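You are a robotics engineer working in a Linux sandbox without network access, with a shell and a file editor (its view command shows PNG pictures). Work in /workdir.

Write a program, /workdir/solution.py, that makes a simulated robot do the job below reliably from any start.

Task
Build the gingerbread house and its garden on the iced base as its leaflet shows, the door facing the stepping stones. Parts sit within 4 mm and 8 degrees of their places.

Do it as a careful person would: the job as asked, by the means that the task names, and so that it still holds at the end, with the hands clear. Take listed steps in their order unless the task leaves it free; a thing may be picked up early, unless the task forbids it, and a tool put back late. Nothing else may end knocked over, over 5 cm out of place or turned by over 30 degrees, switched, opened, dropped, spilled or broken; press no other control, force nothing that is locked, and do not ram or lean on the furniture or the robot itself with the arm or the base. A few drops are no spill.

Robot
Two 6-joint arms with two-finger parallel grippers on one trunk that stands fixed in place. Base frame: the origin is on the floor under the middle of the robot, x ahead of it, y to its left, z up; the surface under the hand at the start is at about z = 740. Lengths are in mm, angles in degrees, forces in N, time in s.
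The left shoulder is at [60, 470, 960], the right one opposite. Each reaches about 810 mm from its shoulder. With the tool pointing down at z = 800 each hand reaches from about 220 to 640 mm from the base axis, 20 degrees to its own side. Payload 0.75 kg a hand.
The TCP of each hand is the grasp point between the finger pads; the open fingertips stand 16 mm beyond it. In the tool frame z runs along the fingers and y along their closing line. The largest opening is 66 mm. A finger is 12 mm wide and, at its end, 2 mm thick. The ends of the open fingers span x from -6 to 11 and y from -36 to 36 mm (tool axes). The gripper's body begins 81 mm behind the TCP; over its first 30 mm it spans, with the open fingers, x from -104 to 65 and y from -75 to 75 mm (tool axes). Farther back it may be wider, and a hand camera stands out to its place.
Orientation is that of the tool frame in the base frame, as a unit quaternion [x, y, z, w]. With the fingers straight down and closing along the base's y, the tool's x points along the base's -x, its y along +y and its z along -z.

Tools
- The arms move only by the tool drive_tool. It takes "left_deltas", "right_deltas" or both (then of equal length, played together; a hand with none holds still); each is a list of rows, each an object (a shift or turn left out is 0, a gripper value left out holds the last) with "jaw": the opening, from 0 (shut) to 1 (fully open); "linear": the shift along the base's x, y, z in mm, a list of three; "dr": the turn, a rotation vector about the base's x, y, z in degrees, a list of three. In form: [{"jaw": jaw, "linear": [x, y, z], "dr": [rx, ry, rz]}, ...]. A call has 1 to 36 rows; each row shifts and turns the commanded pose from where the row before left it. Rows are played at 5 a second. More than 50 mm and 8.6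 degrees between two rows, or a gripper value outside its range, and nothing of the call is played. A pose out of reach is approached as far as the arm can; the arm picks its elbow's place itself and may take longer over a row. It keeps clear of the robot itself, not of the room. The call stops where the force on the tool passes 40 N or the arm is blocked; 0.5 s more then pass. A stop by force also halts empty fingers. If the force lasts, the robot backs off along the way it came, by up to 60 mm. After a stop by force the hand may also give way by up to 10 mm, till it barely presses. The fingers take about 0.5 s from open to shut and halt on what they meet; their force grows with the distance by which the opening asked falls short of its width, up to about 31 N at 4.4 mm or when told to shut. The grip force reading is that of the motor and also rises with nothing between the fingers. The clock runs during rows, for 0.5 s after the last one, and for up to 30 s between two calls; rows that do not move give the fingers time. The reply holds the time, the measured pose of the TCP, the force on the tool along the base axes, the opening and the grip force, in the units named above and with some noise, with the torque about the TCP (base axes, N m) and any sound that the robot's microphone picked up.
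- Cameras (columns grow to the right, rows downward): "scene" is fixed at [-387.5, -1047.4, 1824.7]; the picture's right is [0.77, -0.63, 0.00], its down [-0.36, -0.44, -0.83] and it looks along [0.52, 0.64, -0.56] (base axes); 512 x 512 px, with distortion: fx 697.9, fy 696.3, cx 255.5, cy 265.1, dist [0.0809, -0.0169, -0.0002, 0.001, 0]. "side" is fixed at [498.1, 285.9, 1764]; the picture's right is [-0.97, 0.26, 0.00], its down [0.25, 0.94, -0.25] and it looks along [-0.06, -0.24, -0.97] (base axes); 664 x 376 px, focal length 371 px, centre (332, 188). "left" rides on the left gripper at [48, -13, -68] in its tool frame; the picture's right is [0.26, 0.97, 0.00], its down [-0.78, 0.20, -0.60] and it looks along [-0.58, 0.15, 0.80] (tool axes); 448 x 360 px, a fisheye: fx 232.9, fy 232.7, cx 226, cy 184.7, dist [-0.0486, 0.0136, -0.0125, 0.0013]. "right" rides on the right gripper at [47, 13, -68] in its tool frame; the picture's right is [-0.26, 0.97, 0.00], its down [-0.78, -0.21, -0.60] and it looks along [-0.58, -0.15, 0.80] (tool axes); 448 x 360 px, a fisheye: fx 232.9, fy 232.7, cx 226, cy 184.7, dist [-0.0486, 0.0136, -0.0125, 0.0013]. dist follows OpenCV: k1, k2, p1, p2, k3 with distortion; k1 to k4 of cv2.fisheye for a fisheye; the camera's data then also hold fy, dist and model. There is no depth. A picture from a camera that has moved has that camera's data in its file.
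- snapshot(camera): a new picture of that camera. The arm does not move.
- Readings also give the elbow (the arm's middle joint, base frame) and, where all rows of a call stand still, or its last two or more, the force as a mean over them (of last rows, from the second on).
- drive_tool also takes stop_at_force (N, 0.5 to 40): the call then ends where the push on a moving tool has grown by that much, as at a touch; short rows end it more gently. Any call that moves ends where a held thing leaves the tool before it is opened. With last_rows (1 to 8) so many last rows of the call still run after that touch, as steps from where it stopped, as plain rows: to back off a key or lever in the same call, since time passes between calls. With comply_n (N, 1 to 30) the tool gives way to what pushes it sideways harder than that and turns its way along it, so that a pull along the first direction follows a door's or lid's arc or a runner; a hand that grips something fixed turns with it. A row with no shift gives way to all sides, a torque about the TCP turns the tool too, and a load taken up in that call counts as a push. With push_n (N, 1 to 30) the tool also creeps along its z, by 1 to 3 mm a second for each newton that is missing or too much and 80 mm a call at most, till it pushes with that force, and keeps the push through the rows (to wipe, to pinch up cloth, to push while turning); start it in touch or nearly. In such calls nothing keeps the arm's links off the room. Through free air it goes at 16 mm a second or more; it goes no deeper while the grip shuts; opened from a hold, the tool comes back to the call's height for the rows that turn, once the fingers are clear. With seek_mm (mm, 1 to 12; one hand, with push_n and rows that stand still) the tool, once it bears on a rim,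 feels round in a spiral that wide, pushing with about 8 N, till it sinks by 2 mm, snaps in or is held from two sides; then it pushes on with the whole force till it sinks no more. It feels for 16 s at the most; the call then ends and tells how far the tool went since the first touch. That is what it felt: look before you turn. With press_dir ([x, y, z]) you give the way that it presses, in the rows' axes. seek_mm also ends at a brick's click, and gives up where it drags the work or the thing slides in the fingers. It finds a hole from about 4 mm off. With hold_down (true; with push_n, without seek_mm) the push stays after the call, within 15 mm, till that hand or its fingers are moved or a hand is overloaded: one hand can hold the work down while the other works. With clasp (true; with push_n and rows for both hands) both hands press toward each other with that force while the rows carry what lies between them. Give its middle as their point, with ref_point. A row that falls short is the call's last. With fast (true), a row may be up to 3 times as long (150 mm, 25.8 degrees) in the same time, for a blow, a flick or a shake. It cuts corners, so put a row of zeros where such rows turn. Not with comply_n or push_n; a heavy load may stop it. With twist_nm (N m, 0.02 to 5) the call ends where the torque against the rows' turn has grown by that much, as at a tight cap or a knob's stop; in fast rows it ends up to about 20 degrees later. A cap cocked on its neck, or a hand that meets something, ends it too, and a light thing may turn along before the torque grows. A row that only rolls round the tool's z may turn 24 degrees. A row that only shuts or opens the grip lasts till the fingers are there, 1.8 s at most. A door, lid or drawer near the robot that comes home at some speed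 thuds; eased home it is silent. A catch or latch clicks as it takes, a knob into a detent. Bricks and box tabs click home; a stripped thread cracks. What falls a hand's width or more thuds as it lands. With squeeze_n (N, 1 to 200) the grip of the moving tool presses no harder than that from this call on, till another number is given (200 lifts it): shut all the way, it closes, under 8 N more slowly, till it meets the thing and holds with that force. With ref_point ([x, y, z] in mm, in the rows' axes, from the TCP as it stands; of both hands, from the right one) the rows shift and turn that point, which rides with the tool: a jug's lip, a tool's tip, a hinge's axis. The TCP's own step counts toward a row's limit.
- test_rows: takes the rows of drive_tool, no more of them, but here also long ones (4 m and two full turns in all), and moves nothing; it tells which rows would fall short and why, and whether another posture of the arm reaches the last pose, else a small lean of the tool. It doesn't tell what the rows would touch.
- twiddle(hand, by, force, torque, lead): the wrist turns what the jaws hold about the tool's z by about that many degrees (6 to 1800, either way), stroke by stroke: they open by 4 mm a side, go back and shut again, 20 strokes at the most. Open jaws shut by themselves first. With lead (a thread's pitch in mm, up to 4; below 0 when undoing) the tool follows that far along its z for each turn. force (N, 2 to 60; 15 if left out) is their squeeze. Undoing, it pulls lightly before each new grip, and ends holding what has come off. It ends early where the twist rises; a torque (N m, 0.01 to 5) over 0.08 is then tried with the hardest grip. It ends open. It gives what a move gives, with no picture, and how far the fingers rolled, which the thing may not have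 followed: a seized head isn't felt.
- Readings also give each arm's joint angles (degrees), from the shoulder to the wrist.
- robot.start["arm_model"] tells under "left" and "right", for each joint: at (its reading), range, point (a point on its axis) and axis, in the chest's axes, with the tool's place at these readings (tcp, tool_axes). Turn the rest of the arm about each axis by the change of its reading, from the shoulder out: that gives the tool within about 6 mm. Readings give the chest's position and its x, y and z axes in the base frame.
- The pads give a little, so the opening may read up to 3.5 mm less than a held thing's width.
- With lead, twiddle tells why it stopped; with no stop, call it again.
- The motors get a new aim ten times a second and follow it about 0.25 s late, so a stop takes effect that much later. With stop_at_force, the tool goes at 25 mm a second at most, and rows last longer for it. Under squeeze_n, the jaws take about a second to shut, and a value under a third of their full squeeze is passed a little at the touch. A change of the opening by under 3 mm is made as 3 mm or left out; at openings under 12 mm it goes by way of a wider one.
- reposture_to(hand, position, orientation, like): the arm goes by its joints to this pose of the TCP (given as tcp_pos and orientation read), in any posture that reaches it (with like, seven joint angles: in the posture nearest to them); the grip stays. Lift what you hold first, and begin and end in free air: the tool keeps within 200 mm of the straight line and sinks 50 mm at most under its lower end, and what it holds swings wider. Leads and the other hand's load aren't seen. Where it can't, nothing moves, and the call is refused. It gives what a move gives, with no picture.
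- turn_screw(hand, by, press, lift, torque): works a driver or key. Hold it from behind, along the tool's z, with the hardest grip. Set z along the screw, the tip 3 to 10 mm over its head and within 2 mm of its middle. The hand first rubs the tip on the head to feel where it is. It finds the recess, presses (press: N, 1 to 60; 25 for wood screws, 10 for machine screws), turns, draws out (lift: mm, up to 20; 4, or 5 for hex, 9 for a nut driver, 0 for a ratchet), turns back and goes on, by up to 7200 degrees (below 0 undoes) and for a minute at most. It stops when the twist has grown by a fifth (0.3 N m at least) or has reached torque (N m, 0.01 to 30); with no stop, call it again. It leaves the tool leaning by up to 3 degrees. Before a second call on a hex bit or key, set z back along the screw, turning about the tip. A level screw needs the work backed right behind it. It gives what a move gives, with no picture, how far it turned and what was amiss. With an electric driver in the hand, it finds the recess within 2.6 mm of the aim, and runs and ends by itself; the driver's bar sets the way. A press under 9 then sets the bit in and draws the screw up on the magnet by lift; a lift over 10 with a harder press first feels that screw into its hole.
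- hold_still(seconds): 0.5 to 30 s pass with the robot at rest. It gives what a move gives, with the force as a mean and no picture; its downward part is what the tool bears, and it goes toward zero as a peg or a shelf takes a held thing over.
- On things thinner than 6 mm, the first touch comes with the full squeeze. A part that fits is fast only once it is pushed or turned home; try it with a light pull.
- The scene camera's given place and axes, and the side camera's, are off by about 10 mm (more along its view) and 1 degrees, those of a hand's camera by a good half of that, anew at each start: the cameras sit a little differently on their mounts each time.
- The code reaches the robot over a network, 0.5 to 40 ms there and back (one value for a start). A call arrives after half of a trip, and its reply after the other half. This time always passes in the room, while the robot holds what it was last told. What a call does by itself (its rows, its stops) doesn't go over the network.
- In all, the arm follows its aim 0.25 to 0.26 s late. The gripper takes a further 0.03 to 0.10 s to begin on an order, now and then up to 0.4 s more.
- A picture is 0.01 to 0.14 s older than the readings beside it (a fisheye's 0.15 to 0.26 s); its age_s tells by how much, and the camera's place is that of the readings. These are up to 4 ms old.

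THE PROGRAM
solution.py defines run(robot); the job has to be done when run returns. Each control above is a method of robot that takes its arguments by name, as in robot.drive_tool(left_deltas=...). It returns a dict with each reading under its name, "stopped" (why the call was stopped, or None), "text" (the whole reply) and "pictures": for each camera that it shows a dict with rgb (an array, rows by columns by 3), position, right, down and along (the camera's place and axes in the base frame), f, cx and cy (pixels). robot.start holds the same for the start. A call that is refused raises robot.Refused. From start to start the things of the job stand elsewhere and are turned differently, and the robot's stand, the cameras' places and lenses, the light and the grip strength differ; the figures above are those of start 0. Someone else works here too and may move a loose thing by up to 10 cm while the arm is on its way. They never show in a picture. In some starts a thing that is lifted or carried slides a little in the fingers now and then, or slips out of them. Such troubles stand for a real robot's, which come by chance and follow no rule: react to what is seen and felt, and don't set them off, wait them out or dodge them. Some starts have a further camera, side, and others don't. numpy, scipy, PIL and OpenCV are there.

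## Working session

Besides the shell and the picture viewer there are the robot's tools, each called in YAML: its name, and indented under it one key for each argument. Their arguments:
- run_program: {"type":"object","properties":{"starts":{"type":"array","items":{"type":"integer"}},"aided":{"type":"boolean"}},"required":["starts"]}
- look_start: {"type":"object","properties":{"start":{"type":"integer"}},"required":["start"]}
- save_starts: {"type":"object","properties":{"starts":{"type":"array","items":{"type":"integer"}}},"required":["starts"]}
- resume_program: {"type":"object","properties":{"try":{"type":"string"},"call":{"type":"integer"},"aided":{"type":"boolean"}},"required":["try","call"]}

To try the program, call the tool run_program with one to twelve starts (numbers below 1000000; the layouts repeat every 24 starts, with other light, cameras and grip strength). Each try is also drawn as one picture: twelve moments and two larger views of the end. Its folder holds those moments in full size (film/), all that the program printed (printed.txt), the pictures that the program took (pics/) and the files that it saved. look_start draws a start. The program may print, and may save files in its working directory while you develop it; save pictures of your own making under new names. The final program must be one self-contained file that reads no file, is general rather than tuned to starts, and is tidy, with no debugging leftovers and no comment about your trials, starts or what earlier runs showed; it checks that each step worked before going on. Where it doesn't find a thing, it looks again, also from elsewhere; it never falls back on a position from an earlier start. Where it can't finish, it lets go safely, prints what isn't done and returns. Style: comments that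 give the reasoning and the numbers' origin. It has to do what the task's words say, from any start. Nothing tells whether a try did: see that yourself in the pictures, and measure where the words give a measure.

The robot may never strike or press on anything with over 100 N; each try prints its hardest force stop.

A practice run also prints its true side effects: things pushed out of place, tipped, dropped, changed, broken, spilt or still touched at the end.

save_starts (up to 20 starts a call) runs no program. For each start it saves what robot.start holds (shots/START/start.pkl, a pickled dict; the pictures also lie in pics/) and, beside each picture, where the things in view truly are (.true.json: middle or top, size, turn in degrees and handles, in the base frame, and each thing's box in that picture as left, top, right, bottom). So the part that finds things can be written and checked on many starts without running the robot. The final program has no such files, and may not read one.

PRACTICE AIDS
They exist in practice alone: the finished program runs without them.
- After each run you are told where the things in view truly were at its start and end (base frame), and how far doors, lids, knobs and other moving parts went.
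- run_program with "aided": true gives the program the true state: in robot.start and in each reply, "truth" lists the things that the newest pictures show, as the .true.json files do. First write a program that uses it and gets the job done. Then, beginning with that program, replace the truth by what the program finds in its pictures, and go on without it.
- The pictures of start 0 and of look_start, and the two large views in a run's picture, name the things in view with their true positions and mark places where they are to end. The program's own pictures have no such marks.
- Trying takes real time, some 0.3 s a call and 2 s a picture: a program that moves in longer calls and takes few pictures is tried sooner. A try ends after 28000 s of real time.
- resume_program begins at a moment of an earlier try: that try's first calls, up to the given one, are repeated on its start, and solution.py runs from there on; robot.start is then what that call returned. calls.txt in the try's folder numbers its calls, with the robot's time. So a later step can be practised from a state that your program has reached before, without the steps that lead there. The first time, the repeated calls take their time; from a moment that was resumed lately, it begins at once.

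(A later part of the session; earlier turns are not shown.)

View /workdir/tmp/a.png

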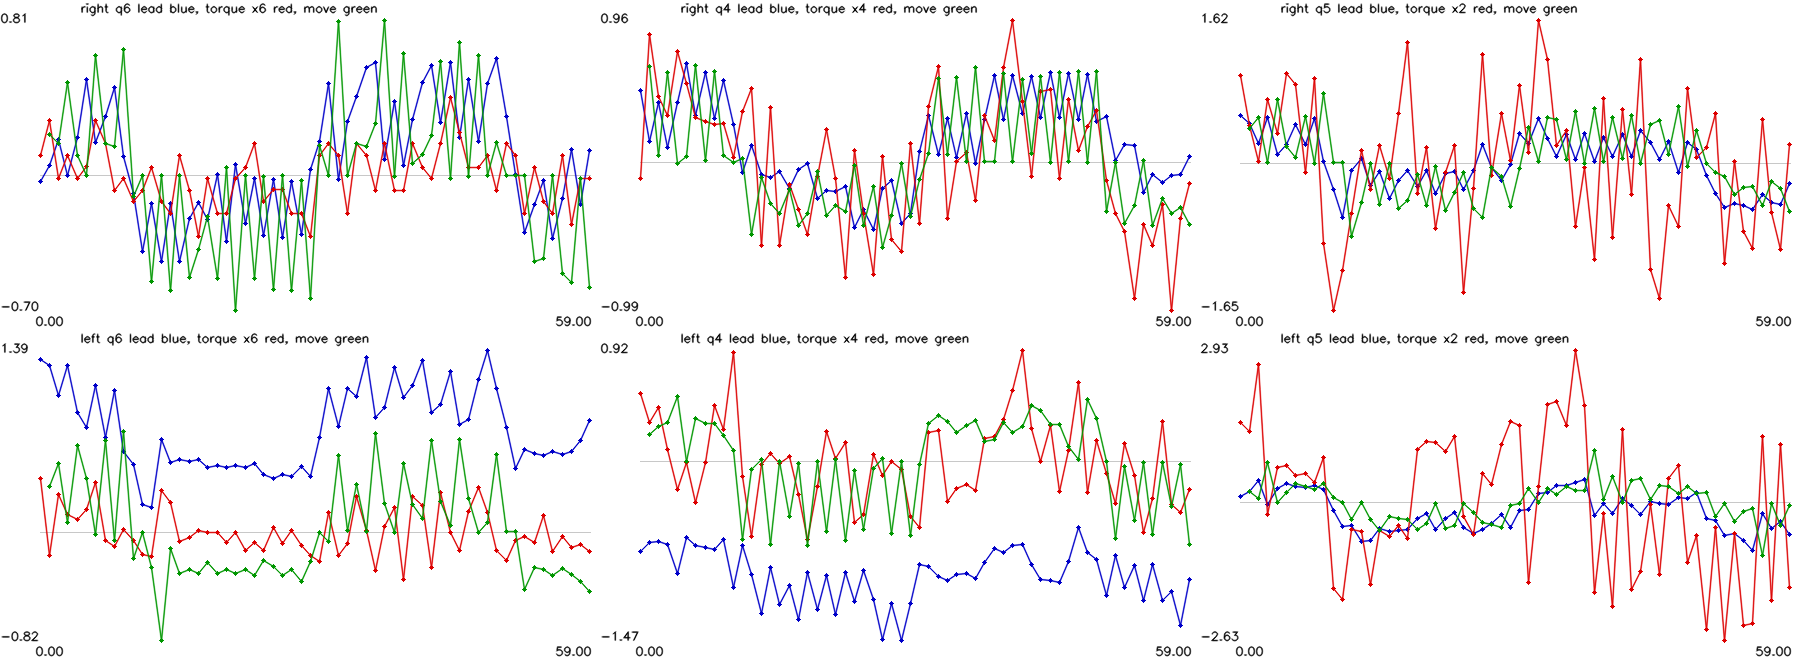

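```bash
cd /workdir; ls -la . src tmp runs; cat build.py
```

```text
.:
total 60
drwxr-xr-x  8 agent agent  4096 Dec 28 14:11 .
drwxr-xr-x 22 root  root   4096 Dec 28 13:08 ..
-rw-r--r--  1 agent agent   291 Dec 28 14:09 build.py
drwxr-xr-x  2 agent agent  4096 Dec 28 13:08 pics
drwxr-xr-x 16 agent agent  4096 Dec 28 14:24 runs
drwxr-xr-x 26 agent agent  4096 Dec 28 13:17 shots
-rw-r--r--  1 agent agent 15695 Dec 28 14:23 solution.py
drwxr-xr-x  2 agent agent  4096 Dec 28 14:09 src
drwxr-xr-x  3 agent agent  4096 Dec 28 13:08 start0
drwxr-xr-x  2 agent agent  4096 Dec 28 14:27 tmp

runs:
total 64
drwxr-xr-x 16 agent agent 4096 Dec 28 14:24 .
drwxr-xr-x  8 agent agent 4096 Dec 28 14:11 ..
drwxr-xr-x  4 agent agent 4096 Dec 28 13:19 003_start0
drwxr-xr-x  4 agent agent 4096 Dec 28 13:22 004_start0
drwxr-xr-x  4 agent agent 4096 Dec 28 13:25 005_start0
drwxr-xr-x  4 agent agent 4096 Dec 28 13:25 005_start10
drwxr-xr-x  4 agent agent 4096 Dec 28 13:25 005_start9
drwxr-xr-x  4 agent agent 4096 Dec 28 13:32 006_start0
drwxr-xr-x  4 agent agent 4096 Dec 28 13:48 007_start0
drwxr-xr-x  4 agent agent 4096 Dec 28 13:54 008_start0
drwxr-xr-x  4 agent agent 4096 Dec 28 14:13 009_start1
drwxr-xr-x  4 agent agent 4096 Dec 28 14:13 009_start2
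drwxr-xr-x  4 agent agent 4096 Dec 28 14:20 010_start2
drwxr-xr-x  4 agent agent 4096 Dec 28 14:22 011_start2
drwxr-xr-x  4 agent agent 4096 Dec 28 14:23 012_start2
drwxr-xr-x  4 agent agent 4096 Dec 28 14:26 013_start2

src:
total 24
drwxr-xr-x 2 agent agent 4096 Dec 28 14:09 .
drwxr-xr-x 8 agent agent 4096 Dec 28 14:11 ..
-rw-r--r-- 1 agent agent 3521 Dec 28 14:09 a_maths.py
-rw-r--r-- 1 agent agent 3217 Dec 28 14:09 b_kin.py
-rw-r--r-- 1 agent agent 7048 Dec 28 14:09 c_shapes.py

tmp:
total 207164
drwxr-xr-x 2 agent agent     4096 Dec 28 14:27 .
drwxr-xr-x 8 agent agent     4096 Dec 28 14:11 ..
-rw-r--r-- 1 agent agent     1597 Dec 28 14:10 CAL.pkl
-rw-r--r-- 1 agent agent   582200 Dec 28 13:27 D.pkl
-rw-r--r-- 1 agent agent      611 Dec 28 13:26 RC.pkl
-rw-r--r-- 1 agent agent 97406216 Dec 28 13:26 V.pkl
-rw-r--r-- 1 agent agent 97406250 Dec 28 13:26 V2.pkl
-rw-r--r-- 1 agent agent   552089 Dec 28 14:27 a.png
-rw-r--r-- 1 agent agent  4147415 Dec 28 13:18 all0.png
-rw-r--r-- 1 agent agent  4384273 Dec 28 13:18 all1.png
-rw-r--r-- 1 agent agent      734 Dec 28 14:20 an6.py
-rw-r--r-- 1 agent agent      505 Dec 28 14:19 an6b.py
-rw-r--r-- 1 agent agent      413 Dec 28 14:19 an6c.py
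-rw-r--r-- 1 agent agent      654 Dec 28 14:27 an6d.py
-rw-r--r-- 1 agent agent      495 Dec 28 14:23 an8.py
-rw-r--r-- 1 agent agent     2060 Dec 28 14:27 an9.py
-rw-r--r-- 1 agent agent  2787480 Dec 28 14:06 b.png
-rw-r--r-- 1 agent agent     4443 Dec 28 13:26 ba.py
-rw-r--r-- 1 agent agent     1547 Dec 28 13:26 ba2.py
-rw-r--r-- 1 agent agent      788 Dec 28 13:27 ba3.py
-rw-r--r-- 1 agent agent     1422 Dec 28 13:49 cal0.py
-rw-r--r-- 1 agent agent     1712 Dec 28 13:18 cam.py
-rw-r--r-- 1 agent agent     1325 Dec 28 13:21 e1.py
-rw-r--r-- 1 agent agent     1703 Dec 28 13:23 e2.py
-rw-r--r-- 1 agent agent      963 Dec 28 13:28 e3.py
-rw-r--r-- 1 agent agent     2411 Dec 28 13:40 e4.py
-rw-r--r-- 1 agent agent     1466 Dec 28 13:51 e5.py
-rw-r--r-- 1 agent agent     2414 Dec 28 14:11 e6.py
-rw-r--r-- 1 agent agent     2819 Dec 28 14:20 e7.py
-rw-r--r-- 1 agent agent     1909 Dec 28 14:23 e8.py
-rw-r--r-- 1 agent agent      711 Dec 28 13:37 est.py
-rw-r--r-- 1 agent agent     2472 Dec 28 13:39 ex.py
-rw-r--r-- 1 agent agent     1100 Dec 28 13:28 fr.py
-rw-r--r-- 1 agent agent     1923 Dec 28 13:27 kfit.py
-rw-r--r-- 1 agent agent     1982 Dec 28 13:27 kfit2.py
-rw-r--r-- 1 agent agent     3024 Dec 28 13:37 kin.py
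-rw-r--r-- 1 agent agent    13786 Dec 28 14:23 lib.py
-rw-r--r-- 1 agent agent      370 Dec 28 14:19 lib_extra.py
-rw-r--r-- 1 agent agent      608 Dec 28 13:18 lst.py
-rw-r--r-- 1 agent agent      478 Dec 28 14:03 m1.py
-rw-r--r-- 1 agent agent     1007 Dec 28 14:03 m2.py
-rw-r--r-- 1 agent agent     1098 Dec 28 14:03 m3.py
-rw-r--r-- 1 agent agent     1174 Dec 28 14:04 m4.py
-rw-r--r-- 1 agent agent      705 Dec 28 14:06 m5.py
-rw-r--r-- 1 agent agent      412 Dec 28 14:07 m6.py
-rw-r--r-- 1 agent agent     1019 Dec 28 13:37 plot.py
-rw-r--r-- 1 agent agent  1239528 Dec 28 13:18 s0_left.png
-rw-r--r-- 1 agent agent  1075705 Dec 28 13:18 s0_right.png
-rw-r--r-- 1 agent agent  1223683 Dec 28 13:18 s0_scene.png
-rw-r--r-- 1 agent agent  1127702 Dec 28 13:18 s0_side.png
-rw-r--r-- 1 agent agent     1450 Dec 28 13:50 show.py
-rw-r--r-- 1 agent agent     2453 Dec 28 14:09 st1.py
 CAL.pkl world is shifted (-4,-3,-.6) from truth (gauge), otherwise the constant-offset model holds globally.
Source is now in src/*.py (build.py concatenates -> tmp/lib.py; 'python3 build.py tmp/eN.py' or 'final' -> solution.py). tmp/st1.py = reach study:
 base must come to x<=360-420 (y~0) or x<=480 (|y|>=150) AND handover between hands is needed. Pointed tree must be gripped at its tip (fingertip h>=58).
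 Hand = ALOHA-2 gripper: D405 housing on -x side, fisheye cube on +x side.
import glob,sys
parts=sorted(glob.glob('/workdir/src/*.py'))
src=''.join(open(p).read() for p in parts)
open('/workdir/tmp/lib.py','w').write(src)
if len(sys.argv)>1:
    extra=''.join(open(f).read() for f in sys.argv[1:] if f!='final')
    open('/workdir/solution.py','w').write(src+extra)
```

```bash
cd /workdir; cat src/a_maths.py src/b_kin.py src/c_shapes.py
```

```text
"""Build the gingerbread house and its garden on the iced base, in the leaflet's order.

Units are mm, degrees and N. A pose is a 4x4 matrix; most helpers take whole stacks of them.
"""
import itertools

import cv2
import numpy as np
from scipy import ndimage
from scipy.spatial.transform import Rotation

TABLE = 740.0   # height of the table top, from the task
X, Y, Z = np.eye(3)


class Trouble(Exception):
    """A step did not work out; the caller looks again and tries anew."""


# ---------------------------------------------------------------------------------------------
# Poses
# ---------------------------------------------------------------------------------------------

def shift(x=0.0, y=0.0, z=0.0):
    x, y, z = np.broadcast_arrays(x, y, z)
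    pose = np.tile(np.eye(4), x.shape + (1, 1))
    pose[..., :3, 3] = np.stack([x, y, z], -1)
    return pose


def turn(axis, angle):
    """Rotation about axis 0, 1 or 2 (x, y or z)."""
    angle = np.radians(angle)
    pose = np.tile(np.eye(4), np.shape(angle) + (1, 1))
    i, j = (axis + 1) % 3, (axis + 2) % 3
    pose[..., i, i] = pose[..., j, j] = np.cos(angle)
    pose[..., j, i] = np.sin(angle)
    pose[..., i, j] = -np.sin(angle)
    return pose


def flat(x, y, yaw, z=TABLE):
    return shift(x, y, z) @ turn(2, yaw)


def inverse(pose):
    out = np.array(pose)
    out[..., :3, :3] = np.swapaxes(pose[..., :3, :3], -1, -2)
    out[..., :3, 3] = -np.einsum('...ij,...j->...i', out[..., :3, :3], pose[..., :3, 3])
    return out


def apply(pose, points):
    """Points (n, 3) carried by one pose or by each pose of a stack; a single point works too."""
    points = np.asarray(points, float)
    if points.ndim == 1:
        return pose[..., :3, :3] @ points + pose[..., :3, 3]
    return points @ np.swapaxes(pose[..., :3, :3], -1, -2) + pose[..., None, :3, 3]


def nudge(step):
    """The pose for a shift step[:3] and a rotation vector step[3:]."""
    pose = shift(*step[:3])
    pose[:3, :3] = cv2.Rodrigues(np.radians(np.array(step[3:], float)))[0]
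    return pose


def difference(a, b):
    """Shift and rotation vector, in the outer frame's axes, that lead from pose a to pose b."""
    rotation = Rotation.from_matrix(b[:3, :3] @ a[:3, :3].T).as_rotvec(degrees=True)
    return np.r_[b[:3, 3] - a[:3, 3], rotation]


def moved(pose, step):
    """The pose shifted by step[:3] and turned about its own origin by step[3:] (outer axes)."""
    out = np.array(pose)
    out[..., :3, 3] += step[:3]
    if len(step) > 3:
        out[..., :3, :3] = nudge(step)[:3, :3] @ pose[..., :3, :3]
    return out


def raised(pose, height):
    return moved(pose, height * Z)


def norm(v):
    return np.linalg.norm(v, axis=-1)


def unit(v):
    return v / np.maximum(norm(v), 1e-9)[..., None]


def angle_between(a, b):
    return np.degrees(np.arccos(np.clip((unit(a) * unit(b)).sum(-1), -1, 1)))


def heading(v):
    return np.degrees(np.arctan2(v[..., 1], v[..., 0]))


def yaw_of(pose):
    return heading(pose[..., :3, 0])


def wrap(angle):
    return (angle + 180.0) % 360.0 - 180.0


def grid(*axes):
    """All combinations of the axes' values, as one flat array per axis."""
    return [a.ravel() for a in np.meshgrid(*axes, indexing='ij')]


def span(low, high, step):
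    return np.arange(low, high + step / 2, step)


def aim(bearing, tilt=0.0, roll=0.0):
    """Tool orientation: fingers `tilt` off straight down, pointing out along `bearing`."""
    return turn(2, bearing) @ turn(1, 180.0 - np.asarray(tilt)) @ turn(2, roll)


# ---------------------------------------------------------------------------------------------
# Kinematics (link lengths and joint ranges as robot.start["arm_model"] gives them)
# ---------------------------------------------------------------------------------------------

UPPER_ARM = np.array([59.55, 0.0, 300.0])
FOREARM, HAND = 300.0, 199.74
# The ranges less a few degrees, since a reading can be 4 degrees off the true angle. The wrist
# stays bent by 14 degrees or more: straight, it is singular and the two rolls would whirl.
JOINT_LOW = np.array([-100.0, -75.0, 14.0, -150.0, 14.0, -168.0])
JOINT_HIGH = np.array([170.0, 66.0, 170.0, 150.0, 120.0, 168.0])


class Chain:
    """One arm's joints: waist, shoulder, elbow, forearm roll, wrist bend, tool roll."""

    def __init__(self, name):
        self.sign = 1.0 if name == 'right' else -1.0
        self.shoulder = np.array([60.0, -470.0 * self.sign, 960.0])

    def links(self, q):
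        """The frame after each joint, and last the tool's."""
        q = np.moveaxis(np.asarray(q, float), -1, 0)
        frames = [shift(*self.shoulder) @ turn(2, self.sign * q[0])]
        for step in (turn(1, q[1]), shift(*UPPER_ARM) @ turn(1, q[2]),
                     shift(z=FOREARM) @ turn(2, self.sign * q[3]), turn(1, q[4]),
                     turn(2, self.sign * q[5]), shift(z=HAND)):
            frames.append(frames[-1] @ step)
        return frames

    def forward(self, q):
        return self.links(q)[-1]

    def jacobian(self, q, point=None):
        """Shift (mm) of a point on the tool and turn (degrees), per degree of each joint."""
        frames = self.links(q)
        point = frames[-1][:3, 3] if point is None else point
        axes = np.array([f[:3, k] * (self.sign if k == 2 else 1.0)
                         for f, k in zip(frames, (2, 1, 1, 2, 1, 2))])
        levers = point - np.array([f[:3, 3] for f in frames[:6]])
        return np.vstack([np.radians(np.cross(axes, levers)).T, axes.T])

    def solve(self, pose):
        """Joint angles (elbow up) for tool poses; beyond reach the elbow comes out straight."""
        wrist = pose[..., :3, 3] - HAND * pose[..., :3, 2] - self.shoulder
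        upper, far = norm(UPPER_ARM), norm(wrist)
        crank = np.degrees(np.arctan2(UPPER_ARM[0], UPPER_ARM[2]))

        def corner(a, b, opposite):
            cosine = (a * a + b * b - opposite * opposite) / (2 * a * b)
            return np.degrees(np.arccos(np.clip(cosine, -1, 1)))

        waist = heading(wrist)
        shoulder = angle_between(wrist, Z) - corner(upper, far, FOREARM) - crank
        elbow = 180.0 - corner(upper, FOREARM, far) + crank
        rest = inverse(turn(2, waist) @ turn(1, shoulder + elbow)) @ pose
        return np.stack([self.sign * waist, shoulder, elbow, self.sign * heading(rest[..., :3, 2]),
                         angle_between(rest[..., :3, 2], Z),
                         self.sign * np.degrees(np.arctan2(rest[..., 2, 1], -rest[..., 2, 0]))], -1)

    def slack(self, pose):
        """Degrees left to the nearest joint limit; below 0 the pose is out of reach."""
        q = self.solve(pose)
        return np.minimum(q - JOINT_LOW - [0, 0, 6, 0, 0, 0], JOINT_HIGH - q).min(-1)


# ---------------------------------------------------------------------------------------------
# The kit's shapes, measured on close-up pictures of its parts
# ---------------------------------------------------------------------------------------------

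class Solid:
    """An outline in x and z, either `thick` along y or, without that, spun about z."""
    CELL, RIM = 0.5, 45.0   # the distance map's cell size and how far it extends past the outline

    def __init__(self, half, thick=None):
        half = np.array(half, float)
        self.half, self.thick = half, thick
        self.outline = np.vstack([half, [p * [-1, 1] for p in half[::-1] if p[0] > 0]])
        self.low, high = self.outline.min(0) - self.RIM, self.outline.max(0) + self.RIM
        inside = np.zeros(np.ceil((high - self.low) / self.CELL).astype(int)[::-1], np.uint8)
        corners = np.round((self.outline - self.low) / self.CELL * 16).astype(np.int32)
        cv2.fillPoly(inside, [corners], 1, shift=4)
        outward, inward = (cv2.distanceTransform(m, cv2.DIST_L2, 5) for m in (1 - inside, inside))
        self.map = (outward - np.maximum(inward - 1, 0)) * self.CELL
        width, bottom, top = half[:, 0].max(), half[:, 1].min(), half[:, 1].max()
        self.centre = np.array([0.0, 0.0, (bottom + top) / 2])
        self.size = np.array([width, thick / 2 if thick else width, (top - bottom) / 2])

    def planar(self, x, z):
        """Distance from the outline, negative inside; never more than about RIM."""
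        rows, columns = self.map.shape
        i = np.clip((z - self.low[1]) / self.CELL + 0.5, 0, rows - 1).astype(np.intp)
        j = np.clip((x - self.low[0]) / self.CELL + 0.5, 0, columns - 1).astype(np.intp)
        return self.map[i, j]

    def distance(self, p):
        if self.thick is None:
            return self.planar(np.hypot(p[..., 0], p[..., 1]), p[..., 2])
        a, b = self.planar(p[..., 0], p[..., 2]), np.abs(p[..., 1]) - self.thick / 2
        return np.hypot(np.maximum(a, 0), np.maximum(b, 0)) + np.minimum(np.maximum(a, b), 0)


def box(x, y, z):
    return Solid([(x / 2, 0), (x / 2, z)], y)


# Each kind is a list of solids in one frame: origin in the middle of its underside, z up.
BALL, BALL_RADIUS = 51.5, 11.5   # a lollipop's ball: height of its middle over the stick's end
SOLIDS = {
    'wall': [Solid([(54, 0), (54, 60), (45.6, 60), (44.1, 57), (44.1, 32), (35.9, 32), (35.9, 57),
                    (34.4, 60)], 7)],
    'window gable': [Solid([(36.4, 0), (37.9, 3), (37.9, 23.3), (46.1, 23.3), (46.1, 3), (47.6, 0),
                            (55.5, 0), (55.5, 20), (59.5, 34), (66.8, 42.5), (61.5, 46),
                            (56, 42.3), (0, 90)], 7)],
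    'footed tree': [Solid([(15, 0), (15, 9), (26, 9), (15.5, 31), (20.3, 31), (11, 49.5),
                           (15, 49.5), (8.5, 66), (3.6, 53), (3.6, 38)], 6)],
    'pointed tree': [Solid([(3.6, 29.5), (3.6, 3), (5.1, 0), (26, 0), (15.5, 22), (20.3, 22),
                            (11, 40.5), (15, 40.5), (0, 74)], 6)],
    'fence': [Solid([(25, 0), (25, 32), (19.35, 38), (13.7, 32), (13.7, 21), (5.65, 21),
                     (5.65, 32), (0, 38)], 6)],
    'roof': [box(73, 120, 6), Solid([(9.3, 6), (9.3, 20), (6.5, 25), (0, 31)])],
    'candy stick': [Solid([(4.5, -56), (4.5, 56)])],
    'lollipop': [Solid([(1.2, 0), (2.3, 1.5)] + [
        (BALL_RADIUS * np.sin(a), BALL - BALL_RADIUS * np.cos(a))
        for a in np.linspace(0.2, np.pi, 16)])],
    'stem': [Solid([(3.6, 0), (3.6, 9), (8.6, 9), (9.3, 14), (6.3, 33), (3.8, 33), (3.8, 40),
                    (2.3, 42.6)])],
    'cap': [Solid([(14.5, 0), (13.6, 5), (9, 13)])],
    'base': [box(268, 200, 2), box(256, 188, 18)],
    'rack': [box(277, 198, 16)],
    'block': [box(80, 194, 20)],
}
SOLIDS['door gable'] = [Solid([(0, 39), (6.3, 37.3), (10.8, 32.8), (12.5, 26.5), (12.5, 0)]
                              + [tuple(p) for p in SOLIDS['window gable'][0].half], 7)]
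PLATES = ('wall', 'window gable', 'door gable', 'footed tree', 'pointed tree', 'fence')

# The base: x toward the trees, -y toward the fences. Slots (x, y, size in x and y) and holes
# (x, y, radius) are 9 mm deep and leave a part 0.6 mm of play to each side.
BASE_TOP, SLOT_DEPTH = 18.0, 9.0
SLOTS = [(-77, 28, 8.2, 109.3), (7, 28, 8.2, 109.3), (90, 57, 31.3, 7.2), (90, -18, 31.3, 7.2),
         (-95, -81, 51.3, 7.2), (30, -81, 51.3, 7.2), (92, -81, 51.3, 7.2)]
HOLES = [(-85, -52, 2.8), (2, -52, 2.8), (43, -47, 4.4)]
STONES = [(-35, -30, 6.1), (-39, -46, 6.1), (-32, -62, 6.1), (-35, -80, 6.1)]
SUNK = BASE_TOP - SLOT_DEPTH
PITCH = 40.4   # of the gables' slopes
# A roof lies on the slopes with its eave in the gables' hooks, scallops hanging down.
ROOF_SEAT = shift(56, 0, BASE_TOP + 42.3) @ turn(1, PITCH) @ shift(-36.5)

# The leaflet, picture by picture: what goes where on the base. The order within a picture is free.
LEAFLET = [
    [('wall', flat(x, 28, 90, SUNK)) for x in (-77, 7)],
    [('window gable', flat(-35, 68, 0, BASE_TOP)), ('door gable', flat(-35, -12, 0, BASE_TOP))],
    [('roof', flat(-35, 28, yaw, 0) @ ROOF_SEAT) for yaw in (0, 180)],
    [('candy stick', shift(-35, 28, BASE_TOP + 97) @ turn(0, 90))],
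    [('footed tree', flat(90, y, 0, SUNK)) for y in (57, -18)],
    [('pointed tree', flat(90, y, 90, BASE_TOP)) for y in (57, -18)],
    [('stem', shift(43, -47, SUNK))] + [('lollipop', shift(x, -52, SUNK)) for x in (-85, 2)],
    [('cap', shift(43, -47, SUNK + 33))],
    [('fence', flat(x, -81, 0, SUNK)) for x in (-95, 30, 92)],
]


def distance_to(kind, pose, points):
    local = (points - pose[:3, 3]) @ pose[:3, :3]
    return np.min([solid.distance(local) for solid in SOLIDS[kind]], axis=0)


# ---------------------------------------------------------------------------------------------
# The hand as a cloud of balls (x, y, z, radius in the tool frame)
# ---------------------------------------------------------------------------------------------

TIP_X, TIP_Z, TIP_HALF = 3.3, 15.5, 5.4   # middle and half width of a fingertip's edge


def finger_balls():
    """A finger is a wedge that widens by 0.3 and thickens by 0.36 mm for each mm from its tip."""
    balls = []
    for depth in (1, 3, 6, 10, 14, 19, 25, 32, 40, 50, 60, 72, 85):
        grown = min(depth, 68)
        radius, half = 1 + 0.14 * grown, TIP_HALF + 0.3 * grown
        for x in np.linspace(radius - half, half - radius, 4):
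            balls.append((TIP_X - 0.03 * grown + x, 0.08 * grown + radius, TIP_Z - depth, radius))
    return np.array(balls)


FINGER = finger_balls()
BODY = np.array([(0, y, -97, 21) for y in span(-57, 57, 19)]                     # rail
                + [(0, 0, z, 34) for z in (-125, -160, -195)]                    # motor, wrist
                + [(-45, 0, -122, 20), (-80, -6, -116, 26), (-80, 6, -116, 26)]  # housing
                + [(50, y, -73, 14) for y in (-13, 13)] + [(35, 0, -95, 16)])    # camera


def hand_balls(gap):
    finger = FINGER + [0, gap / 2, 0, 0]
    return np.vstack([finger, finger * [1, -1, 1, 1], BODY])
```

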